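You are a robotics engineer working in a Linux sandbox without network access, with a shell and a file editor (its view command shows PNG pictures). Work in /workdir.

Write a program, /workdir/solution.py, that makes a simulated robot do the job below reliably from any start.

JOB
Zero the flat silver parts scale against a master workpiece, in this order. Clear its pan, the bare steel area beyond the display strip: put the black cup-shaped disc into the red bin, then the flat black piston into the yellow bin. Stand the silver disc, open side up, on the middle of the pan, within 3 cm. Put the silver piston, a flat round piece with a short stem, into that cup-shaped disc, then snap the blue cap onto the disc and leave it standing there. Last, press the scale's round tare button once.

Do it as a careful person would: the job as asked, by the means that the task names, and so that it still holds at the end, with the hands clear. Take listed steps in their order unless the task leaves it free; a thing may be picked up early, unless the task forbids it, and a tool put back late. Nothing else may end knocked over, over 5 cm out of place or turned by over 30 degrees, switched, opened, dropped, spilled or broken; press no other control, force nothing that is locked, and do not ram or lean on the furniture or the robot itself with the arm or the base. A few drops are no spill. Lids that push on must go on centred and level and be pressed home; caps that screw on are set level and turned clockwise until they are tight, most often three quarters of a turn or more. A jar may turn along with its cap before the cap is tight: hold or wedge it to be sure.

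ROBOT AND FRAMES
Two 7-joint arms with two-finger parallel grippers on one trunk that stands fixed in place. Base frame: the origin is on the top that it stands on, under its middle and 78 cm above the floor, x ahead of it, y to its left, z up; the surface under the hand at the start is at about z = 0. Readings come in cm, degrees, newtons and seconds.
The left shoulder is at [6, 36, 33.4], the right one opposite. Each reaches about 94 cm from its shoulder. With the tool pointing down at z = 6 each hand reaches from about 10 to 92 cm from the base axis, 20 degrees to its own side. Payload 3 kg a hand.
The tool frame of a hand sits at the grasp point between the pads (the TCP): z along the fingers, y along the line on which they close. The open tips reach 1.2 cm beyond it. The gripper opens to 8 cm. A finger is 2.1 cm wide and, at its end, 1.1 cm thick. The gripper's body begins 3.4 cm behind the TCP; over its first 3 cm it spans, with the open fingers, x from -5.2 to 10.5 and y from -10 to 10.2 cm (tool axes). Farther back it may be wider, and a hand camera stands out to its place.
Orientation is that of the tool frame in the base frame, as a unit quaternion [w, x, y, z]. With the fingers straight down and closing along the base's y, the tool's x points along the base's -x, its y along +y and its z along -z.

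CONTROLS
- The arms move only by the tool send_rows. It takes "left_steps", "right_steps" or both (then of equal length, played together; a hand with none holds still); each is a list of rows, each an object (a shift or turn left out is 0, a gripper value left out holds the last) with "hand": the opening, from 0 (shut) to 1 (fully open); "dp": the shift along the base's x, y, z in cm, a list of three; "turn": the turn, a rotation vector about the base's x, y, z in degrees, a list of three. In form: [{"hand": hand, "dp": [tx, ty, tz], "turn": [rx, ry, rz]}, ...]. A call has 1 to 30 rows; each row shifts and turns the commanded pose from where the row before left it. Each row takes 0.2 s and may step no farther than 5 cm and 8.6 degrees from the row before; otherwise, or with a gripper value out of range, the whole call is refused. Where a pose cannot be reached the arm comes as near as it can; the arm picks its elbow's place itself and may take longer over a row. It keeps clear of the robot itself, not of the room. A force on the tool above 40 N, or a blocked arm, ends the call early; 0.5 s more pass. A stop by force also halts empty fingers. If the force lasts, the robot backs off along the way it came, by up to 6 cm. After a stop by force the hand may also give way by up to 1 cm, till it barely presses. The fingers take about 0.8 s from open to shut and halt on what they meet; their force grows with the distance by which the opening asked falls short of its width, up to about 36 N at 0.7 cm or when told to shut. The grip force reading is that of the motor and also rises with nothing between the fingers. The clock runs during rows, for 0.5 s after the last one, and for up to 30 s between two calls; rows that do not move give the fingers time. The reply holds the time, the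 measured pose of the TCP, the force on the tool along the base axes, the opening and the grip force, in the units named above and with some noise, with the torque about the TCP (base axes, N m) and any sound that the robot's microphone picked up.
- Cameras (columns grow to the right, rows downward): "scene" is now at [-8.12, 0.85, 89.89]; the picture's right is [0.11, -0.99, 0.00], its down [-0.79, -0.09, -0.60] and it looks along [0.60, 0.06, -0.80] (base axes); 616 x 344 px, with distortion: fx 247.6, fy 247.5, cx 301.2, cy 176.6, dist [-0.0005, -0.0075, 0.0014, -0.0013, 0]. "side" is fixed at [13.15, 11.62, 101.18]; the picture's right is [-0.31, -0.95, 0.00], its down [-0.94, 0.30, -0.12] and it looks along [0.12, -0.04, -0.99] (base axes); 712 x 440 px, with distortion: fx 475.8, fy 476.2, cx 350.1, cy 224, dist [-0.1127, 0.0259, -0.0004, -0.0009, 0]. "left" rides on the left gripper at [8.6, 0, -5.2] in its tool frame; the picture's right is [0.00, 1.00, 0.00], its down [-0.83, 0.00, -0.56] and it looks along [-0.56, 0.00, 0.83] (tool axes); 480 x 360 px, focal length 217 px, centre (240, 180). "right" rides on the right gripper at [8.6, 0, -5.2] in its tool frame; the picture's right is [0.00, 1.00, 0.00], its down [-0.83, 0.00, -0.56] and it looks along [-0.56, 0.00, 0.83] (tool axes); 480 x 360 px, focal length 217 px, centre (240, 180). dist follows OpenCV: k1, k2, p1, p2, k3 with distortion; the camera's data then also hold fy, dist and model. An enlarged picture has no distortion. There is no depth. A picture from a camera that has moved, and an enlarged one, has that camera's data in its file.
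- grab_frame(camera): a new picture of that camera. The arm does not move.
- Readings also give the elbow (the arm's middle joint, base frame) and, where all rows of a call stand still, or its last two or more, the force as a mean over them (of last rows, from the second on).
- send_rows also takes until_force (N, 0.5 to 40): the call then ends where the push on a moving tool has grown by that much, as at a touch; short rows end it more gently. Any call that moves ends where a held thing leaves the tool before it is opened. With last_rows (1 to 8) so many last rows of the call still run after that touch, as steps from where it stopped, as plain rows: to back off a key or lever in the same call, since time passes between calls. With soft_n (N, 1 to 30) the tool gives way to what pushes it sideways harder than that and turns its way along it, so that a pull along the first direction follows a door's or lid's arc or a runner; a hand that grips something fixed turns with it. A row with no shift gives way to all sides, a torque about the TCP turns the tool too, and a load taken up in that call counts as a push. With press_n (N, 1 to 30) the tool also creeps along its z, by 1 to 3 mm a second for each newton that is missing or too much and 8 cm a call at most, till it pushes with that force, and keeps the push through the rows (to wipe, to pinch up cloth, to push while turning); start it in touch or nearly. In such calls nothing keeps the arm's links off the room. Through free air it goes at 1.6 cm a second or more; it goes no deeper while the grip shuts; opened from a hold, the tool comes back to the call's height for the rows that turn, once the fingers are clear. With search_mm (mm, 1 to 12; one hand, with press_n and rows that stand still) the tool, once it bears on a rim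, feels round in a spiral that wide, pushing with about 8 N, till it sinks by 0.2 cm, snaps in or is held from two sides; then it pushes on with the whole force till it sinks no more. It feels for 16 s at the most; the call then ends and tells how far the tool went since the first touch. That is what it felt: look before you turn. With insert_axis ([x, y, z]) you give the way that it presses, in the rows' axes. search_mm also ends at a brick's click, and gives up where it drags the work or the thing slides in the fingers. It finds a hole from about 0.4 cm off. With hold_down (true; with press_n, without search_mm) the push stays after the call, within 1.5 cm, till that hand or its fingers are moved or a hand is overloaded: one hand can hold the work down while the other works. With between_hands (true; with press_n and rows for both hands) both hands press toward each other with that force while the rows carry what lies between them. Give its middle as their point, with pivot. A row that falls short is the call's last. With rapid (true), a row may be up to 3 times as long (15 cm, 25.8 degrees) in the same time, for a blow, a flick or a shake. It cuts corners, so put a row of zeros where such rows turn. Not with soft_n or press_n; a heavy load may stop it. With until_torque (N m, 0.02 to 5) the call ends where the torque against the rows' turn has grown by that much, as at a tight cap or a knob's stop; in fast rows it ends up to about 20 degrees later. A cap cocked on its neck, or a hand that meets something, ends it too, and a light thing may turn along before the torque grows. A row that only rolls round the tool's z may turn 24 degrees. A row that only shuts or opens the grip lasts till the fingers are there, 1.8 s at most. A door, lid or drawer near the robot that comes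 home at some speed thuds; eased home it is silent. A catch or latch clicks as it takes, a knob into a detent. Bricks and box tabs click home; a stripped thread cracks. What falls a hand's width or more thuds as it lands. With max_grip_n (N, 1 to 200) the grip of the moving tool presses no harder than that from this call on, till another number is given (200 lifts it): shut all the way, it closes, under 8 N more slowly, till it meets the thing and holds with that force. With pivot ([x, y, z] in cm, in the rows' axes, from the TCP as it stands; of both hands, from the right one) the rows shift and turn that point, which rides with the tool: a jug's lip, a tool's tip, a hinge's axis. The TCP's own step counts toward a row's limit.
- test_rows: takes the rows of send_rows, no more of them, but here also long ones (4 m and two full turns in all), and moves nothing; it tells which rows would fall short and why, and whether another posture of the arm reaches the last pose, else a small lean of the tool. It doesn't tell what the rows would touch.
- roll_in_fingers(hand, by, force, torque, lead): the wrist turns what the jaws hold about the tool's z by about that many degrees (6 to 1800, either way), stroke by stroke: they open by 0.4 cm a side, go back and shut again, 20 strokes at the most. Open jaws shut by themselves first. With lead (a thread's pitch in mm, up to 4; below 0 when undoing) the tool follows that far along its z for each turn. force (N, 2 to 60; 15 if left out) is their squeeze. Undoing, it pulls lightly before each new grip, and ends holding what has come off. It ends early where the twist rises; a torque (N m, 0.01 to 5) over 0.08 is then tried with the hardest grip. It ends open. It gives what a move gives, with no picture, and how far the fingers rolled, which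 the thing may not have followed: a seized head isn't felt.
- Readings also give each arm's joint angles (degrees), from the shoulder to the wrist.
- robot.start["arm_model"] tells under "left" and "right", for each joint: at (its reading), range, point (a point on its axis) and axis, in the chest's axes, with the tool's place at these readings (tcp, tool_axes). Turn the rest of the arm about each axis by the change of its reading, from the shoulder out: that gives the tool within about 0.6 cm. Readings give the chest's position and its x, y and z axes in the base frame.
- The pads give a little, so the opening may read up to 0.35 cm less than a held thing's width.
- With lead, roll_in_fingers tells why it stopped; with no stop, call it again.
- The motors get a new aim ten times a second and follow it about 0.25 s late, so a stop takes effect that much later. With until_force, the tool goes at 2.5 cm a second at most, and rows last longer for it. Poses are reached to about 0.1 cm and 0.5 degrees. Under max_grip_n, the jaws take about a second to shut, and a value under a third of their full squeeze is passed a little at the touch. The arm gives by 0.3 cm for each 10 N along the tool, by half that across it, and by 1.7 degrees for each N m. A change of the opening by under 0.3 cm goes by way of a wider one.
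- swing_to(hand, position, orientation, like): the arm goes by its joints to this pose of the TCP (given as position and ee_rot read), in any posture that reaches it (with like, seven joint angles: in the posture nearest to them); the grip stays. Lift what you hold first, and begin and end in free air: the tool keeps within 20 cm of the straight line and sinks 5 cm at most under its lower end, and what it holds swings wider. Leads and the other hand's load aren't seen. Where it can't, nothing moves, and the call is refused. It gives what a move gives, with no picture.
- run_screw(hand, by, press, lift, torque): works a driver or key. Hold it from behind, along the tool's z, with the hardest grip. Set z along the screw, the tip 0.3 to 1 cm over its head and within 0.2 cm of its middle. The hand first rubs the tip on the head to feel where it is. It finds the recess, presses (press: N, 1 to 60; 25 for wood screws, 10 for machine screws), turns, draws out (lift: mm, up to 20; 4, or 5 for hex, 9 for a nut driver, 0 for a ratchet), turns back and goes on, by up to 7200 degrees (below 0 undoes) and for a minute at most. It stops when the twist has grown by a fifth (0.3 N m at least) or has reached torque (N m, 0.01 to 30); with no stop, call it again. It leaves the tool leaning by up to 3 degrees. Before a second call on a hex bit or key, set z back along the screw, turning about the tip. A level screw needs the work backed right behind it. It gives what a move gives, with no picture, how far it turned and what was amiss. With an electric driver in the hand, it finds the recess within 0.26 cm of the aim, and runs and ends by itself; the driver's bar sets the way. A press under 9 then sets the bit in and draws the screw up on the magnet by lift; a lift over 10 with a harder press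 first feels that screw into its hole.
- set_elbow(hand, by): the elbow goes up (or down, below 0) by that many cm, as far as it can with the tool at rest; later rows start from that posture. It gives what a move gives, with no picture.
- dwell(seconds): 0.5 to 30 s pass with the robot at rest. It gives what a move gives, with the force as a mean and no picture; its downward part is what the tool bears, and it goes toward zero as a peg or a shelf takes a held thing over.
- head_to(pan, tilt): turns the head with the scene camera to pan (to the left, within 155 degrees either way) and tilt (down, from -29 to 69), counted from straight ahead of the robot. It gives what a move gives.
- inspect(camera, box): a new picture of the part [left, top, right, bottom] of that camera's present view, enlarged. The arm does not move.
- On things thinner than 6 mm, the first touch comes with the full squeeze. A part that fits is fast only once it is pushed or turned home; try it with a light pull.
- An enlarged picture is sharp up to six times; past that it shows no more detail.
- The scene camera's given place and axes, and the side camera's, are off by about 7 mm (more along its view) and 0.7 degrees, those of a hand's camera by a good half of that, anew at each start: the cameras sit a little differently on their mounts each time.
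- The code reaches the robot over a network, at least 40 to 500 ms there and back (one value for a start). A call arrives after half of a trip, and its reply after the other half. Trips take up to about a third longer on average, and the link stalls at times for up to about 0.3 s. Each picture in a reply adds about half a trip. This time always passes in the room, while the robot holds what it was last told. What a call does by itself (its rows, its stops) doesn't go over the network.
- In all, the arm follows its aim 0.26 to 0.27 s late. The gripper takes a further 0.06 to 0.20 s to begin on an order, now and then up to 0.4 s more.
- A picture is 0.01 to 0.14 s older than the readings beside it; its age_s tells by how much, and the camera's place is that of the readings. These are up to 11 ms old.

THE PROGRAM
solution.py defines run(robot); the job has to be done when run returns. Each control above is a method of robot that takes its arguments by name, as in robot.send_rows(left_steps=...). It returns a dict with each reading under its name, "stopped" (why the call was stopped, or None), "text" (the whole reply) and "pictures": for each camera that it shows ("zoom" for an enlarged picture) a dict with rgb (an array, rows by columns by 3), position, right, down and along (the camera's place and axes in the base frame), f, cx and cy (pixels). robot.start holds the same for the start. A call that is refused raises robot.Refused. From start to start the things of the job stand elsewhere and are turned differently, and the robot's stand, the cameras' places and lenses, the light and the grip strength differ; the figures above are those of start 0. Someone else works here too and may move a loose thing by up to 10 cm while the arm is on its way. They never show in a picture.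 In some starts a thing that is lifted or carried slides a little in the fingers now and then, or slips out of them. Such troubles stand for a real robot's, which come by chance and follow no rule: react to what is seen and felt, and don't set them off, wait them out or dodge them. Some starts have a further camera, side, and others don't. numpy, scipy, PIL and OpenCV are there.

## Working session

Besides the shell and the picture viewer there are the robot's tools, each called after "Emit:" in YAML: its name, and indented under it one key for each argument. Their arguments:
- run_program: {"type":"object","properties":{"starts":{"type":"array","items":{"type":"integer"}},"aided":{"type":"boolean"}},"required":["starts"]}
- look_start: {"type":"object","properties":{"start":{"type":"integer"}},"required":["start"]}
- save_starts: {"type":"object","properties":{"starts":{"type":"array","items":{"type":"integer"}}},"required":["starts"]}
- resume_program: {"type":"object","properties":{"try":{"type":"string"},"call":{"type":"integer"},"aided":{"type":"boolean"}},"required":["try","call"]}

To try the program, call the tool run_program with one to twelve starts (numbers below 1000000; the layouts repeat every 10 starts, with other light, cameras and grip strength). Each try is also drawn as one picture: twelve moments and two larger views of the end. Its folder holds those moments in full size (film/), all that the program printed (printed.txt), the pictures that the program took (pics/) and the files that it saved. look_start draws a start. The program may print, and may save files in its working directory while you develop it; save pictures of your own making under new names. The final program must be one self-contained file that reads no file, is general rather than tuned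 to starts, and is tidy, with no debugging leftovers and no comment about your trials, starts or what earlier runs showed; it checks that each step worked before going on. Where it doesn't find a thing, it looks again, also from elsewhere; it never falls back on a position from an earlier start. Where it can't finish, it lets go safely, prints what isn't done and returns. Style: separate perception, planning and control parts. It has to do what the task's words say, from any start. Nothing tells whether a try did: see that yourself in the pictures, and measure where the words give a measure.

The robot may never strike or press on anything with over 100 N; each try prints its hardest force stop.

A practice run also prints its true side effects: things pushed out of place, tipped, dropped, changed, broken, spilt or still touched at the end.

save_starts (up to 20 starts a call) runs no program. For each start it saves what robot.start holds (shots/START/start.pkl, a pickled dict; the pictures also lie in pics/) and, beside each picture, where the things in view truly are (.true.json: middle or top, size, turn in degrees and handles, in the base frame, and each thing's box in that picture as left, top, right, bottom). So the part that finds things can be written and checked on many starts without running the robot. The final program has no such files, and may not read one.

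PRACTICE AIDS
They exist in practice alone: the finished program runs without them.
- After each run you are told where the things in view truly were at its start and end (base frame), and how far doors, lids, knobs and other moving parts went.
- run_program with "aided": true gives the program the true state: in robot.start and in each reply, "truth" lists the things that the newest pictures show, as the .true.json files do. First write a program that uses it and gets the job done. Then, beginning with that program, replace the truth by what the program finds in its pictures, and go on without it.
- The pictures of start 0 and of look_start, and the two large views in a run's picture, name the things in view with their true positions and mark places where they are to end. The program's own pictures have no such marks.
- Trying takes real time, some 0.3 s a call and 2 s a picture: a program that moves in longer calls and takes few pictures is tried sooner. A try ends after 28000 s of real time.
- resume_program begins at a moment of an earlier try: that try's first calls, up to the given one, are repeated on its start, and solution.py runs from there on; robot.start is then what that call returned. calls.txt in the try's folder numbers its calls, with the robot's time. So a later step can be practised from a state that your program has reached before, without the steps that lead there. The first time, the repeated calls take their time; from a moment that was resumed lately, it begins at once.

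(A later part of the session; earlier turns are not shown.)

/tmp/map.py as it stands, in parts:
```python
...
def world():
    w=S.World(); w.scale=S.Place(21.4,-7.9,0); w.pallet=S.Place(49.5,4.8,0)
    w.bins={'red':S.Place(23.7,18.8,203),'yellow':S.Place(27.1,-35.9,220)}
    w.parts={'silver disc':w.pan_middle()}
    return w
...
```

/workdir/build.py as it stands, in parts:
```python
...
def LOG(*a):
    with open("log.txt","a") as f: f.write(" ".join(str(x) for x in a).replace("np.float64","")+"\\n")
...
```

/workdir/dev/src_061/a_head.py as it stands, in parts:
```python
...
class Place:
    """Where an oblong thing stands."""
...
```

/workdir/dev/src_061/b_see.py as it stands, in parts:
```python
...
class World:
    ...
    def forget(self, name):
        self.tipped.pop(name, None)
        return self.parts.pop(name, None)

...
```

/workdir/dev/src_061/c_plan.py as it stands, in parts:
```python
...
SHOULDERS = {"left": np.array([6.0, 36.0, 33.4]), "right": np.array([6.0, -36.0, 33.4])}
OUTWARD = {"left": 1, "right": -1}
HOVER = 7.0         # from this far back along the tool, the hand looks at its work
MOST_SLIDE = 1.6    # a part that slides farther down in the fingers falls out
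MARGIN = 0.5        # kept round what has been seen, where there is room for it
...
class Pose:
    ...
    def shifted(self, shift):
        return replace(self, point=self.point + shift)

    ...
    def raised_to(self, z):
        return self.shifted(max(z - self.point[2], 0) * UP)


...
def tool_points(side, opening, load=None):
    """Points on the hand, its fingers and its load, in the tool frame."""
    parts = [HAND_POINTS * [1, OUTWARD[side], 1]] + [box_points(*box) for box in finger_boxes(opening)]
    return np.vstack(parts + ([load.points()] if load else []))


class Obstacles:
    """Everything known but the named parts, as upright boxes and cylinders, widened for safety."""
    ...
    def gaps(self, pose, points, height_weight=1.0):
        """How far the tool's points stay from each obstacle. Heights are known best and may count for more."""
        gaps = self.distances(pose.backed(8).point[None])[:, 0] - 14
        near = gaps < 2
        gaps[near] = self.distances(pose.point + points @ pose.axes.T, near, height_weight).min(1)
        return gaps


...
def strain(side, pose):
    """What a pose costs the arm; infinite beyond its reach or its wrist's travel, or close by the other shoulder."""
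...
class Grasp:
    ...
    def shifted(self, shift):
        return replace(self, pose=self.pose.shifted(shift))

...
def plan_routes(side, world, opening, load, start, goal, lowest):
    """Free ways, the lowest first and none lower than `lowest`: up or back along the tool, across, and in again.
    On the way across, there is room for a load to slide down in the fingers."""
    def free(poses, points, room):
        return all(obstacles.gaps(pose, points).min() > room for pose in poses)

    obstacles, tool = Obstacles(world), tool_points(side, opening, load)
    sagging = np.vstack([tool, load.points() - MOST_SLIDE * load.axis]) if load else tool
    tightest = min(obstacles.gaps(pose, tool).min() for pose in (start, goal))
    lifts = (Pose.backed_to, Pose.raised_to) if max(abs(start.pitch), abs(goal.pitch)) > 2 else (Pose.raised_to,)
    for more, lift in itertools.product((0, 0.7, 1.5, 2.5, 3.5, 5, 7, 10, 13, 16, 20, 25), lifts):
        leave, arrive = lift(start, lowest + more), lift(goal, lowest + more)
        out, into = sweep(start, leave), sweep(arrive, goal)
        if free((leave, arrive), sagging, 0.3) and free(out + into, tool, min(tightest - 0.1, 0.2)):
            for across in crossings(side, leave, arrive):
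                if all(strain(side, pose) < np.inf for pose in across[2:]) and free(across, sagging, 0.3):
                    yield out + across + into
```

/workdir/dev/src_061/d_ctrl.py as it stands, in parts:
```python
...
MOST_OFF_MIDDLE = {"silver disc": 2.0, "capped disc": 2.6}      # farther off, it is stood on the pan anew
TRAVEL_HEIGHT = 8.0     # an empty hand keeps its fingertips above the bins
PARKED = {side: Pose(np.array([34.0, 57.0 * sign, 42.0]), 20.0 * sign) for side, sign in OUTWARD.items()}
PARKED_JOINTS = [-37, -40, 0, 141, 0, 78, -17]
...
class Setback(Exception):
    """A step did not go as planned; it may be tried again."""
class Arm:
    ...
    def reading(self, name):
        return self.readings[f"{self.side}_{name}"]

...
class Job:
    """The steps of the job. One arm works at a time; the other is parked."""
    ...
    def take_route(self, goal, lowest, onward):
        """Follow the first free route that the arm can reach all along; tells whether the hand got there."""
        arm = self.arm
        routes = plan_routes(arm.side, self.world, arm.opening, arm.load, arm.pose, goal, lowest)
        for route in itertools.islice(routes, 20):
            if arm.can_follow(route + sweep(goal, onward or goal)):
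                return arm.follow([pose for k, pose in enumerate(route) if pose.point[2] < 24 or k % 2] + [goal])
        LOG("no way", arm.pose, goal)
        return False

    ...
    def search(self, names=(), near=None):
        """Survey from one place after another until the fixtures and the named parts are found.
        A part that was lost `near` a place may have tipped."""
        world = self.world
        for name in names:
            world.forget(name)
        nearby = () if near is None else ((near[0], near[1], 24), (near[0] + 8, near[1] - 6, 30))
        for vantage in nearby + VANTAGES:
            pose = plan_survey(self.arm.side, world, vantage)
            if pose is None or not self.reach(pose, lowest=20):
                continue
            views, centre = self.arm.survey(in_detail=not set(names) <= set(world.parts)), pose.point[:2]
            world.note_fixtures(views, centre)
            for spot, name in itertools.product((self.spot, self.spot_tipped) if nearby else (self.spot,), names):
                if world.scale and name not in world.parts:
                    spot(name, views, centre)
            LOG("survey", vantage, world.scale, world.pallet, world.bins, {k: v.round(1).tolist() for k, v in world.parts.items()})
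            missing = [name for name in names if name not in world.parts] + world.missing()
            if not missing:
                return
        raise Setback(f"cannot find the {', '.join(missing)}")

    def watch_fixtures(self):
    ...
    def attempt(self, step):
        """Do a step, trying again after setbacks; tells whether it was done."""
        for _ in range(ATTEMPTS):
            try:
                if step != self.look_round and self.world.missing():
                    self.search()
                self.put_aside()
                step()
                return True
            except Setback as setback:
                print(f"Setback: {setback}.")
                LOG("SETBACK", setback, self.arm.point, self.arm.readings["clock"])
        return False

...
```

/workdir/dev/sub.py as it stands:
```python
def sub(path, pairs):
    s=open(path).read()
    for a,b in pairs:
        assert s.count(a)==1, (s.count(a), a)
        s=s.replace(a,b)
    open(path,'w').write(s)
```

Emit:
run_program:
  starts: [154]

```text
start 154: the program ran to its end; ended at 346 s after 192 calls; force stops 0; side effects: none; picture: runs/062_start154/film.png
truly, at the start (base frame, cm): disc middle [21.8, 0.5, 2.9], turned -160.0 degrees; rejects bin middle [32.3, 23.0, 2.5], turned -165.0 degrees; piston middle [18.1, 7.2, 2.6], turned 32.0 degrees; pistons bin middle [38.4, -29.0, 2.5], turned -23.0 degrees; disc middle [16.5, 18.2, 1.3], turned -55.0 degrees; parts scale pan top [23.3, 5.5, 1.8], turned -90.0 degrees; piston middle [35.9, 7.1, 0.8], turned -166.0 degrees; parts scale tare button middle [15.3, 0.3, 1.9], slid to -0.0 (shut 0.0, open 0.2); emergency stop middle [39.0, 39.9, 8.1], slid to 0.0 (shut 0.0, open 0.8); pallet plate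 middle [49.5, 4.8, 13.0], turned 0.0 degrees; disc middle [46.4, 11.1, 16.1], turned 0.0 degrees; main switch middle [39.6, 55.3, 6.4], turned to 90.0 degrees (shut 0.0, open 90.0); conveyor stop button middle [33.2, 39.9, 6.0], slid to -0.0 (shut 0.0, open 0.4); belt speed dial middle [34.1, 48.5, 6.4], turned to 0.0 degrees (shut -45.0, open 45.0); conveyor start button middle [33.2, 43.8, 6.0], slid to -0.0 (shut 0.0, open 0.4); pallet gate middle [37.1, 65.0, 13.5], slid to 0.0 (shut 0.0, open 2.4)
truly, at the end (base frame, cm): disc middle [33.0, 23.5, 1.4], turned -148.0 degrees; rejects bin middle [32.3, 23.0, 2.5], turned -165.0 degrees; piston middle [38.5, -29.2, 1.1], turned 6.0 degrees; pistons bin middle [38.4, -29.0, 2.5], turned -23.0 degrees; disc middle [23.4, 5.6, 3.1], turned -40.0 degrees; parts scale pan top [23.3, 5.5, 1.8], turned -90.0 degrees; piston middle [23.4, 5.6, 3.1], turned -159.0 degrees; parts scale tare button middle [15.3, 0.3, 1.9], slid to -0.0 (shut 0.0, open 0.2); pallet gate middle [37.1, 65.0, 13.5], slid to 0.0 (shut 0.0, open 2.4); press lever middle [33.5, 90.5, 32.0], turned to -0.0 degrees (shut 0.0, open 90.0); destination switch middle [34.3, 55.3, 6.4], turned to -45.0 degrees (shut -45.0, open 45.0); main switch middle [39.6, 55.3, 6.4], turned to 90.0 degrees (shut 0.0, open 90.0); belt speed dial middle [34.1, 48.5, 6.4], turned to 0.0 degrees (shut -45.0, open 45.0); emergency stop middle [39.0, 39.9, 8.1], slid to 0.0 (shut 0.0, open 0.8); conveyor start button middle [33.2, 43.8, 6.0], slid to -0.0 (shut 0.0, open 0.4); conveyor stop button middle [33.2, 39.9, 6.0], slid to -0.0 (shut 0.0, open 0.4)
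truly, parts that move: parts scale tare button slides from 0 (shut) to 2 (open) mm: -0 at the start, -0 to -0 on the way, -0 at the end; emergency stop slides from 0 (shut) to 8 (open) mm: 0 at the start, 0 to 0 on the way, 0 at the end; main switch turns from 0 (shut) to 90 (open) degrees: 90 at the start, 90 to 90 on the way, 90 at the end; conveyor stop button slides from 0 (shut) to 4 (open) mm: -0 at the start, -0 to -0 on the way, -0 at the end; belt speed dial turns from -45 (shut) to 45 (open) degrees: 0 at the start, 0 to 0 on the way, 0 at the end; conveyor start button slides from 0 (shut) to 4 (open) mm: -0 at the start, -0 to -0 on the way, -0 at the end; pallet gate slides from 0 (shut) to 24 (open) mm: 0 at the start, 0 to 0 on the way, 0 at the end; destination switch turns from -45 (shut) to 45 (open) degrees: -45 at the start, -45 to -45 on the way, -45 at the end
Done.
```

```bash
cd /workdir && cat build.py && cat src/z_extra.py && cat > src/z_extra.py <<'EOF'


def run(robot):
    job = Job(robot)
    arm = job.arms["right"]
    print(robot.start["text"][:1500])
    print(arm.pose, arm.reading("joint angles"), strain("right", arm.pose))
    print(robot.start["arm_model"]["right"]["range"])
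    for name, rows in dict(still=[{}], up=[{"dp": [0, 0, 1]}] * 5, ahead=[{"dp": [1, 0, 0]}] * 5, right=[{"dp": [0, -1, 0]}] * 5,
                           down=[{"dp": [0, 0, -1]}] * 3, back=[{"dp": [-1, 0, 0]}] * 3,
                           yawp=[{"turn": [0, 0, 5]}] * 4, yawm=[{"turn": [0, 0, -5]}] * 4).items():
        print(name, robot.test_rows(right_steps=rows)["text"][:700].replace("\n", " "))
EOF
python build.py extra
```

```text
import re,sys
s=''.join(open('/workdir/src/'+f).read() for f in ('a_head.py','b_see.py','c_plan.py','d_ctrl.py'))
if 'final' in sys.argv:
    s=re.sub(r'^ *LOG\(.*\n','',s,flags=re.M); s=re.sub(r'^.*# LOG\n\n?','',s,flags=re.M)
else:
    s+='''

def LOG(*a):
    with open("log.txt","a") as f: f.write(" ".join(str(x) for x in a).replace("np.float64","")+"\\n")
def DUMP(*a):
    import pickle
    with open("dump.pkl","ab") as f: pickle.dump(a,f)
def run(robot):
    for side in SHOULDERS:
        if side not in robot.start["pictures"]: robot.start["pictures"][side]=robot.grab_frame(camera=side)["pictures"][side]
    Job(robot).run()
'''
    if 'extra' in sys.argv: s+=open('/workdir/src/z_extra.py').read()
open('/workdir/solution.py','w').write(s)

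def run(robot):
    job = Job(robot)
    for side in ("right", "left"):
        job.arm = job.arms[side]; job.arm.move(job.arm.pose.raised_to(32))
    L, R = job.arms["left"], job.arms["right"]
    L.move(PARKED["left"])
    P = np.array([49.5, 9.8, 0])
    R.grip(2.0)
    R.move(Pose(P + [-14, 0, 32], 0, 10)); R.move(Pose(P + [-14, 4, 12], 0, 20))
    for y, yaw, pitch, z in [(y, 0, 30, 2.35) for y in (12, 8, 4, 1.3, -1.5)] + [(4, 0, 33, 2.4), (4, 0, 36, 2.9), (4, 0, 25, 2.3), (4, 0, 20, 2.3),
                             (1.3, -15, 30, 2.35), (1.3, 15, 30, 2.35), (1.3, -30, 30, 2.35), (-1.5, -20, 30, 2.35)]:
        start = Pose(P + [-9.0, y, z], yaw, pitch)
        try:
            R.move(start.backed(7)); hit0 = R.ease([start], 3, 0.4)
            if hit0: print("early", y, yaw, pitch, (R.point - P).round(2), R.reading("wrist_force"), R.reading("moment"))
            else:
                R.feel([2.0, 0, 0], 3, 0.3) or R.feel([4.5, 0, 0], 3, 0.1)
                r = R.call(robot.dwell, seconds=0.6)
                print("touch", y, yaw, pitch, (R.point - P).round(2), R.reading("wrist_force"), R.reading("moment"), "model gaps",
                      end=" ")
                w = World(); w.pallet = Place(*P[:2], 0)
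                print(Obstacles(w, margin=0).gaps(R.pose, tool_points("right", 2.0)).round(2)[[0, 4, 5, 6, 7, 8, 9]])
                R.move(start)
            R.move(start.backed(7))
        except Setback as e: print(e)
```

Emit:
resume_program:
  try: "061_start154"
  call: 116

```text
start 154: the program ran to its end; ended at 173 s after 8 calls; force stops 0; side effects: none; picture: runs/063_start154/film.png
truly, at the start (base frame, cm): disc middle [21.8, 0.5, 2.9], turned -160.0 degrees; rejects bin middle [32.3, 23.0, 2.5], turned -165.0 degrees; piston middle [18.1, 7.2, 2.6], turned 32.0 degrees; pistons bin middle [38.4, -29.0, 2.5], turned -23.0 degrees; disc middle [16.5, 18.2, 1.3], turned -55.0 degrees; parts scale pan top [23.3, 5.5, 1.8], turned -90.0 degrees; piston middle [35.9, 7.1, 0.8], turned -166.0 degrees; parts scale tare button middle [15.3, 0.3, 1.9], slid to -0.0 (shut 0.0, open 0.2); emergency stop middle [39.0, 39.9, 8.1], slid to 0.0 (shut 0.0, open 0.8); pallet plate middle [49.5, 4.8, 13.0], turned 0.0 degrees; disc middle [46.4, 11.1, 16.1], turned 0.0 degrees; main switch middle [39.6, 55.3, 6.4], turned to 90.0 degrees (shut 0.0, open 90.0); conveyor stop button middle [33.2, 39.9, 6.0], slid to -0.0 (shut 0.0, open 0.4); belt speed dial middle [34.1, 48.5, 6.4], turned to 0.0 degrees (shut -45.0, open 45.0); conveyor start button middle [33.2, 43.8, 6.0], slid to -0.0 (shut 0.0, open 0.4); pallet gate middle [37.1, 65.0, 13.5], slid to 0.0 (shut 0.0, open 2.4)
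truly, at the end (base frame, cm): disc middle [32.9, 23.5, 1.4], turned -150.0 degrees; rejects bin middle [32.3, 23.0, 2.5], turned -165.0 degrees; piston middle [38.3, -28.3, 1.1], turned -1.0 degrees; pistons bin middle [38.4, -29.0, 2.5], turned -23.0 degrees; disc middle [19.0, 24.0, 1.3], turned -65.0 degrees; parts scale pan top [23.3, 5.5, 1.8], turned -90.0 degrees; piston middle [35.9, 7.1, 0.8], turned -166.0 degrees; parts scale tare button middle [15.3, 0.3, 1.9], slid to -0.0 (shut 0.0, open 0.2); parts scale middle [21.5, 5.5, 0.9], turned -90.0 degrees; conveyor stop button middle [33.2, 39.9, 6.0], slid to -0.0 (shut 0.0, open 0.4); pallet gate middle [37.1, 65.0, 13.5], slid to 0.0 (shut 0.0, open 2.4); disc middle [46.4, 11.1, 16.1], turned 0.0 degrees; emergency stop middle [39.0, 39.9, 8.1], slid to 0.0 (shut 0.0, open 0.8); conveyor start button middle [33.2, 43.8, 6.0], slid to -0.0 (shut 0.0, open 0.4); press lever middle [33.5, 90.5, 32.0], turned to -0.0 degrees (shut 0.0, open 90.0); cap middle [32.0, -6.6, 0.4], turned 0.0 degrees
truly, parts that move: parts scale tare button slides from 0 (shut) to 2 (open) mm: -0 at the start, -0 to -0 on the way, -0 at the end; emergency stop slides from 0 (shut) to 8 (open) mm: 0 at the start, 0 to 0 on the way, 0 at the end; main switch turns from 0 (shut) to 90 (open) degrees: 90 at the start, 90 to 90 on the way, 90 at the end; conveyor stop button slides from 0 (shut) to 4 (open) mm: -0 at the start, -0 to -0 on the way, -0 at the end; belt speed dial turns from -45 (shut) to 45 (open) degrees: 0 at the start, 0 to 0 on the way, 0 at the end; conveyor start button slides from 0 (shut) to 4 (open) mm: -0 at the start, -0 to -0 on the way, -0 at the end; pallet gate slides from 0 (shut) to 24 (open)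 mm: 0 at the start, 0 to 0 on the way, 0 at the end; destination switch turns from -45 (shut) to 45 (open) degrees: -45 at the start, -45 to -45 on the way, -45 at the end
clock: 171.5
left_position: [33.91, 57.02, 42.04]
left_ee_rot: [0.002, -0.174, 0.985, 0.0]
left_wrist_force: [0.8, 0.6, 0.2]
left_moment: [0.01, 0.0, -0.03]
left_grip_width: 7.99
left_grasp_force: 0.0
left_joint angles: [-20.8, -39.6, -12.7, 141.3, -8.2, 77.6, -8.9]
left_elbow: [-7.69, 32.74, 62.74]
right_position: [16.87, 19.17, 19.58]
right_ee_rot: [-0.001, 0.087, 0.996, -0.002]
right_wrist_force: [-0.5, -0.7, -0.7]
right_moment: [0.03, 0.01, -0.01]
right_grip_width: 5.84
right_grasp_force: 0.1
right_joint angles: [57.9, 13.7, 21.3, 123.5, -7.0, 44.2, 93.6]
right_elbow: [11.33, -21.62, 62.22]
right hand out of reach, approached as far as the arm can: row 9 (row 9: the arm would meet the other arm; short by 0.5 cm and 0.0 degrees)
right joints allow a turn about the tool's z of: [30.0, 0.0]
chest position: [-0.0, -0.0, 33.4]
chest axes: [[1.0, 0.0, 0.0], [0.0, 1.0, 0.0], [0.0, 0.0, 1.0]]
head pan, tilt: [12.5, 68.8]
Pose(point=array([16.87, 19.17, 19.58]), yaw=np.float64(-9.889904620454075), pitch=np.float64(-0.0671319230083314)) [57.9, 13.7, 21.3, 123.5, -7.0, 44.2, 93.6] 0.6508651269552528
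[[-164.0, 164.0], [-99.0, 99.0], [-164.0, 164.0], [6.0, 174.0], [-164.0, 164.0], [-33.0, 179.0], [-209.0, 119.0]]
still every row is in reach
up right hand would fall short: row 1, 2, 3, 4, 5 (row 1: the arm would meet the other arm; short by 1.0 cm and 0.0 degrees; no clear posture reaches the last pose from here; it does with the tool turned by [5.0, 30.0, 0.0] degrees about the base axes)
ahead every row is in reach
right every row is in reach
down every row is in reach
back right hand would fall short: row 1, 2, 3 (row 1: the arm would meet the other arm; short by 1.1 cm and 0.0 degrees; no clear posture reaches the last pose from here; it does with the tool turned by [5.0, 30.0, 0.0] degrees about the base axes)
yawp right hand would fall short: row 1, 2, 3, 4 (row 1: the arm would meet the other arm; short by 0.1 cm and 4.0 degrees; no clear posture reaches the last pose from here; it does with the tool turned by [-3.0, 15.0, 0.0] degrees about the base axes)
yawm every row is in reach
```

```bash
cd /workdir && sed -n 1,300p src/b_see.py
```

```text
# ======================================================================================
# Perception
# ======================================================================================

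class View:
    """A picture without distortion, with its camera. `mount` corrects the camera's given pose
    (shift and rotation vector in its own axes); `hidden` are point sets whose hulls block the view."""

    def __init__(self, picture, mount=np.zeros(6), hidden=()):
        self.picture = picture
        self.rgb = picture["rgb"]
        u, _, vt = np.linalg.svd(np.column_stack([picture[k] for k in ("right", "down", "along")]))
        self.origin = picture["position"] + u @ vt @ mount[:3]
        self.axes = u @ vt @ Rotation.from_rotvec(mount[3:]).as_matrix()
        self.focal = picture["f"]
        self.centre = np.array([picture["cx"], picture["cy"]]) - 0.5
        self.mount, self.hidden = mount, hidden
        self._clear = None

    def behind(self, screens):
        """The same view with more of it hidden."""
        return View(self.picture, self.mount, [*self.hidden, *screens])

    def coarsened(self, point, pixels_per_cm):
        """The same view with no more than so many pixels to the cm at a point."""
        factor = min(pixels_per_cm / self.pixels_per_cm(point), 1)
        rgb = cv2.resize(self.rgb, None, fx=factor, fy=factor, interpolation=cv2.INTER_AREA)
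        lens = {key: factor * self.picture[key] for key in ("f", "cx", "cy")}
        return View({**self.picture, **lens, "rgb": rgb}, self.mount, self.hidden)

    def project(self, points):
        local = np.tensordot(np.asarray(points, float) - self.origin, self.axes, 1)
        return self.centre + self.focal * local[..., :2] / np.maximum(local[..., 2:], 0.1)

    def pixels_per_cm(self, point):
        return self.focal / np.linalg.norm(point - self.origin)

    def clear(self):
        """Zero where the picture is hidden, else one."""
        if self._clear is None:
            self._clear = np.ones(self.rgb.shape[:2], np.float32)
            for corners in self.hidden:
                hull = cv2.convexHull(self.project(corners).round().astype(np.int32))
                cv2.fillConvexPoly(self._clear, hull, 0)
            self._clear = cv2.erode(self._clear, np.ones((5, 5)), borderValue=0)
        return self._clear

    def sample(self, image, points):
        pixels = np.atleast_2d(self.project(points)).astype(np.float32)
        values = cv2.remap(image, pixels[..., 0], pixels[..., 1], cv2.INTER_LINEAR)
        return values.reshape(np.shape(points)[:-1] + image.shape[2:])

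    def sees(self, points):
        return self.sample(self.clear(), points) > 0.99


class Grid:
    """A level raster; its rows run along x and its columns along y."""

    def __init__(self, centre, half, step):
        self.step = step
        self.x, self.y = (np.arange(c - h, c + h + step / 2, step)
                          for c, h in zip(centre, np.broadcast_to(half, 2)))

    def points(self, z=0.0):
        return np.stack(np.broadcast_arrays(self.x[:, None], self.y[None], z), -1)

    def peak(self, scores):
        i, j = np.unravel_index(np.argmax(scores), scores.shape)
        return float(scores[i, j]), self.x[i], self.y[j]


def edge_field(image, blur):
    """Per pixel, the edge's strength (saturating at one) along twice the angle of its normal."""
    smooth = cv2.GaussianBlur(np.sqrt(image.astype(np.float32) + 4), (0, 0), blur)
    across = cv2.Sobel(smooth, cv2.CV_32F, 1, 0, scale=blur / 8)
    down = cv2.Sobel(smooth, cv2.CV_32F, 0, 1, scale=blur / 8)
    aa, dd, ad = (across ** 2).sum(-1), (down ** 2).sum(-1), (across * down).sum(-1)
    strength = np.sqrt(aa + dd)
    return np.dstack([aa - dd, 2 * ad]) / (strength * (strength + 0.25) + 1e-6)[..., None]


def level_edges(views, grid, z):
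    """The edge field that the views show on the level z; sharper views count for more."""
    points = grid.points(z)
    total, weight = np.zeros(points.shape[:2] + (2,), np.float32), np.zeros(points.shape[:2], np.float32)
    for view in views:
        seen = cv2.erode(view.sees(points).astype(np.float32), np.ones((5, 5))) * view.focal ** 2
        if seen.any():
            rows, columns = (np.flatnonzero(seen.any(axis)) for axis in (1, 0))
            part = np.s_[max(rows[0] - 2, 0):rows[-1] + 3, max(columns[0] - 2, 0):columns[-1] + 3]
            shrink = view.pixels_per_cm(points[rows[len(rows) // 2], columns[len(columns) // 2]]) * grid.step
            image = cv2.GaussianBlur(view.rgb, (0, 0), shrink / 2) if shrink > 1.3 else view.rgb
            total[part] += edge_field(view.sample(image, points[part]), 0.9) * seen[part][..., None]
            weight += seen
    return total / np.maximum(weight, 1)[..., None]


def outline_match(field, grid, outlines, yaw=0.0):
    """For each cell, how well the weighted closed outlines fit the edge field when centred there."""
    reach = int(max(np.linalg.norm(line, axis=1).max() for line, _ in outlines) / grid.step) + 2
    kernel = np.zeros((2 * reach + 1, 2 * reach + 1), np.complex64)
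    for line, weight in outlines:
        cells = line @ turned(yaw)[:2, :2].T / grid.step + reach
        tangent = (np.roll(cells, -1, 0) - np.roll(cells, 1, 0)) @ [1j, 1]
        np.add.at(kernel, tuple(cells.round().astype(int).T), -(tangent / abs(tangent)) ** 2 * weight / len(line))
    return correlate(field[..., 0] + 1j * field[..., 1], kernel, "same", "fft").real


def best_place(grid, yaws, scores_at):
    """The place with the best score of all the yaws, and that score."""
    (score, x, y), yaw = max((grid.peak(scores_at(yaw)), yaw) for yaw in yaws)
    return Place(x, y, yaw), score


def descend(cost, start, steps, tolerance):
    """Minimise a cost by the simplex method."""
    start = np.asarray(start, float)
    simplex = np.vstack([start, start + np.diag(steps)])
    return minimize(cost, start, method="Nelder-Mead",
                    options=dict(initial_simplex=simplex, xatol=tolerance, fatol=np.inf, maxfev=600))


SCALE_OUTLINES = [(oblong(SCALE_HALF, SCALE_CORNER), 0.6), (oblong(DISPLAY_HALF, 0, DISPLAY), 0.25),
                  (circle(SHAPES["tare button"].radius, TARE_BUTTON), 0.15)]


def find_scale(views, centre, reach, yaws=range(-180, 180, 4)):
    """The likeliest place of the scale within `reach` of a centre, and its score."""
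    for step in (0.25, 0.1):
        grid = Grid(centre, reach + 12, step)
        field = level_edges(views, grid, SCALE_TOP)
        within = np.hypot(grid.x[:, None] - centre[0], grid.y - centre[1]) <= reach
        place, score = best_place(grid, yaws, lambda yaw: within * outline_match(field, grid, SCALE_OUTLINES, yaw))
        centre, reach, yaws = place.middle, 0.6, place.yaw + np.arange(-3, 3.5)
    return place, score


def find_pallet(views, centre, half):
    """The likeliest place of the pallet on the conveyor, and its score."""
    outlines = [(oblong(PALLET_HALF), 0.5)]
    outlines += [(circle(PALLET_HOLE_RADIUS, np.multiply(PALLET_HOLE, signs)), 0.125)
                 for signs in itertools.product((-1, 1), repeat=2)]
    grid = Grid(centre, half, 0.25)
    field = level_edges(views, grid, PALLET_TOP)
    return best_place(grid, range(-12, 13, 2), lambda yaw: outline_match(field, grid, outlines, yaw))


def colour_mask(rgb, colour):
    """One where the picture has the colour, else zero."""
    hue, saturation, value = cv2.split(cv2.cvtColor(cv2.GaussianBlur(rgb, (0, 0), 0.8), cv2.COLOR_RGB2HSV))
    middle, spread, least = {"red": (0, 22, 70), "yellow": (48, 17, 80), "blue": (200, 25, 60)}[colour]
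    off = np.abs((2.0 * hue - middle + 180) % 360 - 180)
    return ((off < spread) & (saturation > least) & (value > 22)).astype(np.float32)


def filled(mask):
    """The mask without its gaps, holes and bays."""
    closed = cv2.morphologyEx(mask, cv2.MORPH_CLOSE, np.ones((7, 7))).astype(np.uint8)
    outlines, _ = cv2.findContours(closed, cv2.RETR_EXTERNAL, cv2.CHAIN_APPROX_SIMPLE)
    for outline in outlines:
        cv2.fillConvexPoly(closed, cv2.convexHull(outline), 1)
    return closed.astype(np.float32)


def level_colour(view, grid, colour, levels):
    """One where the view shows the colour on all levels, minus one where it does not, else zero."""
    mask, has, lacks = filled(colour_mask(view.rgb, colour)), False, False
    for z in levels:
        seen, coloured = view.sees(grid.points(z)), view.sample(mask, grid.points(z)) > 0.5
        has, lacks = has | (seen & coloured), lacks | (seen & ~coloured)
    return np.where(lacks, -1, has).astype(np.float32)


def bin_outline(view, place):
    """Where in the picture a bin at this place would be; its low end is at its +x."""
    profile = ((-BIN_HALF[0], 0), (-BIN_HALF[0], BIN_TOP), (BIN_SLOPE_START, BIN_TOP),
               (BIN_HALF[0], BIN_LOW_END), (BIN_HALF[0], 0))
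    corners = np.array([(x, y, z) for x, z in profile for y in (-BIN_HALF[1], BIN_HALF[1])])
    pixels = view.project(corners @ turned(place.yaw).T + place.middle)
    hull = cv2.convexHull(np.round(16 * np.clip(pixels, -2000, 2000)).astype(np.int32))
    return cv2.fillConvexPoly(np.zeros(view.rgb.shape[:2], np.uint8), hull, 1, cv2.LINE_8, 4) > 0


def find_bin(view, colour, centre, half):
    """The bin's place, and the share of it that the picture bears out."""
    grid = Grid(centre, half, 0.4)
    field = level_colour(view, grid, colour, (0.0, BIN_LOW_END))
    cells = Grid((0, 0), 11.2, grid.step).points()

    def scores_at(yaw):
        inside, near = (Place(0, 0, yaw).covers(cells, BIN_HALF, margin) for margin in (0, 1.5))
        return correlate(field, (2.0 * inside - near).astype(np.float32), "same", "fft")

    rough, _ = best_place(grid, np.arange(0.1, 180, 6), scores_at)
    votes = (2 * filled(colour_mask(view.rgb, colour)) - 1) * view.clear()
    fits = [descend(lambda p: -votes[bin_outline(view, Place(*p))].sum(), [rough.x, rough.y, yaw], [1, 1, 6], 0.05)
            for yaw in (rough.yaw, rough.yaw + 180)]
    place = Place(*min(fits, key=lambda fit: fit.fun).x)
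    return place, float(field[place.covers(grid.points(), BIN_HALF, -0.5)].sum() * grid.step ** 2
                        / (4 * np.prod(np.subtract(BIN_HALF, 0.5))))


def black_thing_in_bin(view, place):
    """The place of a black thing that lies in the bin, whichever way up, or None. Shadows keep the bin's colour."""
    grid = Grid(place.middle, 9, 0.1)
    points = grid.points(BIN_FLOOR + 0.8)
    rgb = view.sample(cv2.GaussianBlur(view.rgb, (0, 0), 1.2), points).astype(float)
    past_walls = points + (view.origin - points) * (BIN_LOW_END - points[..., 2:]) / (view.origin[2] - points[..., 2:])
    inside = place.covers(points, BIN_HALF, -0.3) & place.covers(past_walls, BIN_HALF, -0.3) & view.sees(points)
    value = rgb.max(-1)
    black = inside & (rgb.min(-1) > 0.55 * value) & (value * inside.sum() < value[inside].sum())
    blobs = cv2.connectedComponents(cv2.morphologyEx(black.astype(np.uint8), cv2.MORPH_OPEN, np.ones((8, 8))))[1]
    largest = max((blobs == k for k in range(1, blobs.max() + 1)), key=np.sum, default=blobs > 0)
    LOG("dark area", largest.sum() * grid.step ** 2)
    return grid.points(BIN_FLOOR)[largest].mean(0) if largest.sum() * grid.step ** 2 > 2.0 else None


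def round_scores(views, shape, grid, floor):
    """For each cell, how much it looks as if the shape stood there on the level `floor`."""
    scores = 0
    for z in {mark[1] for mark in shape.marks}:
        outlines = [(circle(radius), weight) for radius, height, weight in shape.marks if height == z]
        field = level_edges(views, grid, floor + z)
        scores = scores + cv2.dilate(outline_match(field, grid, outlines), np.ones((3, 3)))
    if shape.colour == "blue":
        blue = level_colour(views[0], grid, "blue", (floor + shape.height,))
        scores = scores + 0.3 * (cv2.blur(blue, (int(shape.radius / grid.step),) * 2) - 1)
    return scores


def peaks(grid, scores, least, apart=2.0, most=4):
    """The best few places of a score map, as (score, x, y)."""
    scores, found = scores.copy(), []
    while len(found) < most and scores.max() > least:
        found.append(grid.peak(cv2.blur(scores, (3, 3))))
        scores[np.hypot(grid.x[:, None] - found[-1][1], grid.y - found[-1][2]) < apart] = -1
    return found


@dataclass(frozen=True)
class Sighting:
    """A round thing as fitted to one picture."""
    foot: np.ndarray
    axis: np.ndarray
    score: float

    @property
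    def tilt(self):
        return float(np.degrees(np.arccos(np.clip(self.axis[2], -1, 1))))


def frame_about(axis):
    """A rotation matrix whose third column is the axis."""
    return Rotation.align_vectors([axis], [UP])[0].as_matrix()


def visible_edges(view, shape, foot, frame):
    """Points of the shape's edges, with their tangents, that neither it nor the fingers hide."""
    unit = np.column_stack([circle(1.0), np.zeros(120)])
    points = np.vstack([unit[::1 if radius > 1 else 2] * radius + z * UP for radius, z in shape.edges])
    tangents, eye = np.cross(UP, points), (view.origin - foot) @ frame
    if shape.flanks:
        for (_, outer, bottom, top), side in itertools.product(shape.solids, (-1, 1)):
            angle = np.arctan2(eye[1], eye[0]) + side * np.arccos(min(outer / np.hypot(*eye[:2]), 1))
            line = [(outer * np.cos(angle), outer * np.sin(angle), z) for z in np.arange(bottom, top, 0.07)]
            points, tangents = np.vstack([points, line]), np.vstack([tangents, [UP] * len(line)])
    sight = eye - points
    sight /= np.linalg.norm(sight, axis=1)[:, None]
    probes = points[:, None] + np.arange(0.15, 4, 0.1)[:, None] * sight[:, None]
    radius, z = np.hypot(probes[..., 0], probes[..., 1]), probes[..., 2]
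    shown = view.sees(foot + points @ frame.T)
    for inner, outer, bottom, top in shape.solids:
        shown &= ~((radius > inner + 0.04) & (radius < outer - 0.04) & (z > bottom) & (z < top - 0.04)).any(1)
    return points[shown], tangents[shown]


def edge_pixels(view, points, tangents, foot, frame):
    """Where edge points fall in the picture, and twice the angle of their normals as complex numbers."""
    pixels = view.project(foot + np.stack([points, points + 0.01 * tangents]) @ frame.T)
    normals = -((pixels[1] - pixels[0]) @ [1, 1j]) ** 2
    return pixels[0], normals / (np.abs(normals) + 1e-12)


def rough_places(view, shape, foot, frame, slack, depth):
    """The best few places within `slack` across the line of sight and `depth` along it, each with its support."""
    ray = foot + shape.face[1] * frame[:, 2] - view.origin
    scale, distance = view.focal / (ray @ view.axes[:, 2]), np.linalg.norm(ray)
    field = edge_field(view.rgb, max(0.025 * scale, 0.8)) @ np.array([1, 1j], np.complex64)
    points, tangents = visible_edges(view, shape, foot, frame)
    rows, columns = (np.arange(n) - n // 2 for n in field.shape)
    within = np.hypot(rows[:, None], columns) < slack * scale
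    found, count = [], int(np.ceil(depth / distance / 0.015))
    for stretch in 0.015 * np.arange(-count, count + 1):
        pixels, normals = edge_pixels(view, points, tangents, foot + stretch * ray, frame)
        kernel = np.zeros_like(field)
        np.add.at(kernel, tuple(np.clip(pixels[:, ::-1].round(), 0, np.array(field.shape) - 1).astype(int).T), normals)
        scores = np.where(within, correlate(field, kernel, "same", "fft").real, -np.inf)
        i, j = np.unravel_index(np.argmax(scores), scores.shape)
        across = view.axes[:, :2] @ [columns[j], rows[i]] / scale
```

```bash
cd /workdir && sed -n 300,545p src/b_see.py
```

```text
        across = view.axes[:, :2] @ [columns[j], rows[i]] / scale
        seen = (ray + across) * ray[2] / (ray + across)[2] if depth == 0 else (ray + across) * (1 + stretch)
        found.append((scores[i, j] - 0.1 * len(points), foot + seen - ray))
    return sorted(found, key=lambda item: -item[0])[:3]


def fit_round(view, shape, foot, axis=UP, slack=1.0, depth=0.0, tilts=()):
    """Fit the shape's edges to a close picture, starting within `slack` of `foot`. Without `depth`
    it keeps its height. It may turn about the axes in `tilts`."""
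    foot, frame = np.asarray(foot, float), frame_about(axis)
    ray = foot + shape.face[1] * frame[:, 2] - view.origin
    shifts = frame_about(ray).T * [[1], [1], [0.5 * np.linalg.norm(ray) / shape.radius]] if depth else np.eye(3)[:2]
    tilts = np.array(tilts, float).reshape(-1, 3) / shape.radius
    blurs = (0.024, 0.013)
    fields = [edge_field(view.rgb, max(blur * view.pixels_per_cm(foot), 0.8)) for blur in blurs]

    def refine(start):
        def posed(values):
            axes = Rotation.from_rotvec(values[len(shifts):] @ tilts).as_matrix() @ frame
            return start + values[:len(shifts)] @ shifts + shape.face[1] * (frame - axes)[:, 2], axes

        def misfit(values):
            pixels, normals = edge_pixels(view, points, tangents, *posed(values))
            edges = cv2.remap(field, pixels[None].astype(np.float32), None, cv2.INTER_LINEAR)[0]
            return -np.mean(edges[:, 0] * normals.real + edges[:, 1] * normals.imag)

        best = np.zeros(len(shifts) + len(tilts))
        for blur, field in zip(blurs, fields):
            points, tangents = visible_edges(view, shape, *posed(best))
            if len(points) < 40:
                return Sighting(foot, axis, 0.0)
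            best = descend(misfit, best, np.full(len(best), blur), 0.002).x
        place, axes = posed(best)
        return Sighting(place, axes[:, 2], -misfit(best))

    if len(visible_edges(view, shape, foot, frame)[0]) < 40:
        return Sighting(foot, axis, 0.0)
    starts = rough_places(view, shape, foot, frame, slack, depth)
    return max((refine(start) for _, start in starts), key=lambda seen: seen.score)


def rough_poses(view, shape, place, slack):
    """The best few unlike guesses, as (foot, axis), at how a shape lies within `slack` of a place."""
    coarse, guesses, unlike = view.coarsened(place, 12), [], []
    for tilt in np.radians(np.arange(0, 181, 12)):
        for heading in np.linspace(0, 2 * np.pi, int(30 * np.sin(tilt)) + 1, endpoint=False):
            axis = np.array([np.sin(tilt) * np.cos(heading), np.sin(tilt) * np.sin(heading), np.cos(tilt)])
            support, foot = rough_places(coarse, shape, shape.lying_foot(place, axis), frame_about(axis), slack, 0)[0]
            guesses.append((support, foot, axis))
    for _, foot, axis in sorted(guesses, key=lambda guess: -guess[0]):
        if len(unlike) < 6 and all(axis @ other < 0.95 for _, other in unlike):
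            unlike.append((foot, axis))
    return unlike


def fit_any_way(views, shape, place, slack):
    """Fit a shape that lies near a place, whichever way up, so that it explains most edges in all the views.
    The sighting's foot is the place under its waist, and its score that of the view that shows it least."""
    def fit(view, pixels_per_cm, place, axis):
        foot, tilts = shape.lying_foot(place, axis), frame_about(axis).T[:2]
        seen = fit_round(view.coarsened(foot, pixels_per_cm), shape, foot, axis, slack=0.3, tilts=tilts)
        return replace(seen, foot=np.r_[(seen.foot + shape.waist * seen.axis)[:2], place[2]])

    def edges(view, seen):
        return len(visible_edges(view, shape, shape.lying_foot(seen.foot, seen.axis), frame_about(seen.axis))[0])

    results = []
    for first in views:
        for foot, axis in rough_poses(first, shape, place, slack):
            seen = Sighting(np.r_[(foot + shape.waist * axis)[:2], place[2]], axis, 0.0)
            for pixels_per_cm in (12, 20, 30):
                seen = fit(first, pixels_per_cm, seen.foot, seen.axis)
            fits = [fit(view, 30, seen.foot, seen.axis) for view in views]
            support = sum((each.score - 0.2) * edges(view, each) for view, each in zip(views, fits))
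            results.append((support, replace(seen, score=min(each.score for each in fits))))
    return max(results, key=lambda result: result[0])[1]


def settled(view, shape, sighting, floor):
    """The sighting's foot, slid along the line of sight until it stands on the level `floor`."""
    ray = sighting.foot + shape.face[1] * UP - view.origin
    return sighting.foot + ray * (floor - sighting.foot[2]) / ray[2]


def has_its_colour(view, shape, foot):
    """Whether the upper face of the thing there has the shape's colour. Against the shiny pan,
    black and silver cannot be told apart."""
    def ring(radius, z):
        return foot + np.column_stack([circle(radius), np.full(120, z)])

    face, around, brightness = ring(*shape.face), ring(shape.radius + 0.9, 0), view.rgb.max(-1)
    if np.median(view.sample(brightness, face)) < 0.68 * np.median(view.sample(brightness, around)):
        colour = "black"
    else:
        colour = "blue" if view.sample(colour_mask(view.rgb, "blue"), face).mean() > 0.7 else "silver"
    return colour == shape.colour or (foot[2] > 0 and shape.colour != "blue")


def fit_mount(looks, height):
    """A hand camera's mount error from looks at one still point of known height.
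    Each look is the picture and the point in the camera's axes. Also gives each look's misfit."""
    def misfits(values):
        errors = []
        for picture, seen in looks:
            view = View(picture, values[:6])
            error = (np.r_[values[6:], height] - view.origin) @ view.axes - seen
            errors.append(error @ frame_about(seen) * [1, 1, 0.1])
        return np.array(errors)

    first = View(looks[0][0])
    prior = 0.01 / np.array([0.5, 0.5, 0.5, 0.008, 0.008, 0.008])
    fit = least_squares(lambda values: np.r_[misfits(values).ravel(), values[:6] * prior],
                        np.r_[np.zeros(6), (first.origin + first.axes @ looks[0][1])[:2]],
                        loss="soft_l1", f_scale=0.015, x_scale=[1, 1, 1, 0.05, 0.05, 0.05, 1, 1])
    return fit.x[:6], np.linalg.norm(misfits(fit.x), axis=1)


def display_reads_zero(view, scale):
    """Whether the display shows two signs of which the first is a ring: '0 g'."""
    grid = Grid(DISPLAY, np.subtract(DISPLAY_HALF, 0.2), 0.025)
    points = grid.points(SCALE_TOP)[::-1, ::-1] @ turned(scale.yaw).T + scale.middle
    grey = view.sample(cv2.cvtColor(view.rgb, cv2.COLOR_RGB2GRAY), points)
    shade = cv2.morphologyEx(cv2.GaussianBlur(grey, (0, 0), 1), cv2.MORPH_BLACKHAT, np.ones((21, 21)))
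    _, ink = cv2.threshold(shade, 0, 255, cv2.THRESH_OTSU)
    contours, links = cv2.findContours(ink, cv2.RETR_CCOMP, cv2.CHAIN_APPROX_SIMPLE)
    boxes = [cv2.boundingRect(contour) for contour in contours]
    signs = sorted((box[0], k) for k, box in enumerate(boxes) if links[0, k, 3] < 0 and box[3] * grid.step > 0.8)
    if len(signs) != 2:
        return False
    first = signs[0][1]
    return any(links[0, k, 3] == first and box[3] > 0.55 * boxes[first][3] for k, box in enumerate(boxes))


class World:
    """What has been seen so far."""

    def __init__(self):
        self.scale = None
        self.pallet = None
        self.bins = {}          # colour: Place
        self.parts = {}         # name: its foot or, if it has tipped, the place under its waist
        self.tipped = {}        # name: axis
        self.unreached = []     # (side, pose) where an arm has fallen short
        self.taken = []         # places where something unseen stands
        self.misleading = []    # camera places from which a fixture wrongly seemed to have moved

    def floor(self, points):
        """The height of what a thing would stand on there."""
        return SCALE_TOP * self.scale.covers(points, SCALE_HALF) + BIN_FLOOR * self.in_bins(points)

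    def in_bins(self, points):
        return np.any([place.covers(points, BIN_HALF) for place in self.bins.values()], axis=0)

    def pan_middle(self):
        return self.scale.point(PAN_MIDDLE, SCALE_TOP)

    def parts_at(self, point):
        """The parts that stand on, under or over a point."""
        return [name for name, foot in self.parts.items() if flat_distance(foot, point) < SHAPES[name].radius]

    def screens(self, foot, eye):
        """Point sets round what stands between an eye and the part at this place."""
        things = [SHAPES[name].hull(other) for name, other in self.parts.items() if name not in self.parts_at(foot)]
        if foot[2] < SCALE_TOP / 2:
            things.append(np.array([self.scale.point(p, SCALE_TOP) for p in oblong(SCALE_HALF, SCALE_CORNER)[::10]]))
        toward = (eye - foot) * [1, 1, 0] / flat_distance(eye, foot) ** 2
        things = [points[np.abs((points - foot) @ toward - 0.45) < 0.45] for points in things]
        return [points for points in things if len(points) > 2]

    def fixtures(self):
        return {"scale": self.scale, "conveyor": self.pallet,
                "red bin": self.bins.get("red"), "yellow bin": self.bins.get("yellow")}

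    def missing(self):
        return [name for name, place in self.fixtures().items() if place is None]

    def note_fixtures(self, views, centre):
        """Take the scale, the pallet and the bins from a survey, as far as it shows them well."""
        scale, score = find_scale(views, centre, 26)
        if score > (0.55 if self.scale else 0.45):
            self.scale = scale
        if not self.pallet:
            pallet, score = find_pallet(views, (centre[0] + 10, centre[1]), (26, 34))
            LOG("pallet", pallet, round(score, 2))
            self.pallet = pallet if score > 0.36 else None
        for colour in ("red", "yellow"):
            place, share = find_bin(views[0], colour, centre, (30, 50))
            if share > (0.95 if colour in self.bins else 0.8):
                self.bins[colour] = place

    def follow_bins(self, view):
        """Keep up with the bins in a passing view. Gives the colours of those that have left their place."""
        gone = []
        for colour, old in self.bins.items():
            grid = Grid(old.middle, 9, 0.4)
            there = level_colour(view, grid, colour, (0.0, BIN_LOW_END))[old.covers(grid.points(), BIN_HALF, -1.2)]
            if np.mean(there != 0) > 0.15:
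                place, share = find_bin(view, colour, old.middle, 21)
                LOG("follow", colour, place, round(share, 2), np.mean(there < 0).round(2))
                if share > 0.9 and flat_distance(view.origin, place.middle) < view.origin[2]:
                    self.bins[colour] = place
                elif np.mean(there < 0) > 0.2:
                    gone.append(colour)
        return gone

    def follow_scale(self, view):
        """Keep up with the scale in a passing view; tells whether it seems to have left its place."""
        old = self.scale
        there, score_there = find_scale([view], old.middle, 0.6, [old.yaw])
        _, score = find_scale([view], old.middle, 12, old.yaw + np.arange(-24, 25, 4))
        LOG("scale", there, round(score_there, 2), round(score, 2))
        if score_there > 0.5:
            self.scale = there
        return score > max(score_there + 0.06, 0.3)

    def forget(self, name):
        self.tipped.pop(name, None)
        return self.parts.pop(name, None)

    def join_parts(self):
        """From now on the silver disc, the piston in it and the cap on it are one thing."""
        if "silver disc" in self.parts:
            self.parts["capped disc"] = self.parts["silver disc"]
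        for name in ("silver disc", "silver piston", "blue cap"):
            self.forget(name)

    def candidates(self, views, name, shape, centre):
        """Places where a survey seems to show the part in this shape, the likeliest first."""
        grid, pan, found = Grid(centre, (25, 33), 0.1), Grid(self.scale.middle, 12, 0.1), []
        for area, floor in ((grid, 0.0), (pan, SCALE_TOP)):
            if floor and shape.colour != "black" and not {"black disc", "black piston"} <= set(self.parts):
                continue
            points = area.points()
            scores = round_scores(views, shape, area, floor) - 0.2 * self.in_bins(points)
            scores[self.scale.covers(points, SCALE_HALF) != bool(floor)] = -1
            others = {**self.parts, "tare button": self.scale.point(TARE_BUTTON)}
            for other, foot in others.items():
                if other != name:
                    scores[np.linalg.norm((points - foot)[..., :2], axis=-1) < SHAPES[other].radius + 0.6] = -1
            bonus = 0.15 * (shape.colour == "black" and floor > 0)
            found += [(score + bonus, np.array([x, y, floor])) for score, x, y in peaks(area, scores, 0.36)]
        return [foot for _, foot in sorted(found, key=lambda item: -item[0])]
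```

```bash
cd /workdir && python - <<'EOF'
exec(open('dev/sub.py').read())
sub('src/c_plan.py',[
('''MOST_SLIDE = 1.6 ''','''TRAVEL_HEIGHT = 8.0     # an empty hand keeps its fingertips above the bins
MOST_SLIDE = 1.6 '''),
('''                    yield out + across + into
''','''                    yield out + across + into


def plan_detours(side, world, opening, load, start, goal, lowest):
    """Free ways that begin with a step aside, for a hand that cannot rise where it is, beside the other arm."""
    def routes(first, last, height, most):
        return list(itertools.islice(plan_routes(side, world, opening, load, first, last, height), most))

    for ahead, outward in ((5, 5), (8, 0), (0, 8)):
        aside = start.raised_to(TRAVEL_HEIGHT).shifted((ahead, outward * OUTWARD[side], 0))
        if Obstacles(world).gaps(aside, tool_points(side, opening, load)).min() > 0.3:
            for out, on in itertools.product(routes(start, aside, TRAVEL_HEIGHT, 1), routes(aside, goal, lowest, 3)):
                yield out + on
''')])
sub('src/d_ctrl.py',[
('''TRAVEL_HEIGHT = 8.0     # an empty hand keeps its fingertips above the bins
''',''),
('''        routes = plan_routes(arm.side, self.world, arm.opening, arm.load, arm.pose, goal, lowest)
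        for route in itertools.islice(routes, 20):
''','''        trip = (arm.side, self.world, arm.opening, arm.load, arm.pose, goal, lowest)
        for route in itertools.chain(itertools.islice(plan_routes(*trip), 20), plan_detours(*trip)):
'''),
('''        world = self.world
        for name in names:
            world.forget(name)
        nearby =''','''        world = self.world

        def missing():
            return [name for name in names if name not in world.parts] + world.missing()

        for name in names:
            world.forget(name)
        nearby ='''),
('''            missing = [name for name in names if name not in world.parts] + world.missing()
            if not missing:
                return
        raise Setback(f"cannot find the {', '.join(missing)}")
''','''            if not missing():
                return
        raise Setback(f"cannot find the {', '.join(missing())}")
'''),
('''        """Do a step, trying again after setbacks; tells whether it was done."""''','''        """Do a step, trying again after a setback or any other fault; tells whether it was done."""'''),
('''            except Setback as setback:
                print(f"Setback: {setback}.")
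                LOG("SETBACK", setback, self.arm.point, self.arm.readings["clock"])
''','''            except Exception as fault:
                print(f"{type(fault).__name__}: {fault}.")
                LOG("SETBACK", fault, self.arm.point, self.arm.readings["clock"], "" if isinstance(fault, Setback) else __import__("traceback").format_exc())
'''),
('''            except Setback as setback:
                print(f"While withdrawing: {setback}.")
''','''            except Exception as fault:
                print(f"While withdrawing: {fault}.")
'''),
])
EOF
cat > src/z_extra.py <<'EOF'


def run(robot):
    for side in SHOULDERS:
        if side not in robot.start["pictures"]: robot.start["pictures"][side]=robot.grab_frame(camera=side)["pictures"][side]
    job = Job(robot)
    w = job.world
    w.pallet = Place(49.5, 4.8, 0); w.scale = Place(21.5, 5.5, 0)
    w.bins = {"red": Place(32.3, 23.0, 15), "yellow": Place(38.4, -29, -23)}
    w.parts = {"silver piston": np.array([35.9, 7.1, 0]), "blue cap": np.array([32, -6.6, 0]), "black disc": np.array([32.9, 23.5, .3]), "black piston": np.array([38.3, -28.3, .3])}
    job.look_round = lambda: job.search(["silver disc"], near=np.array([16.5, 18.2, 0]))
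    job.put_in_bin = lambda *a: None
    job.run()
EOF
python build.py extra
```

```text
(no output)
```

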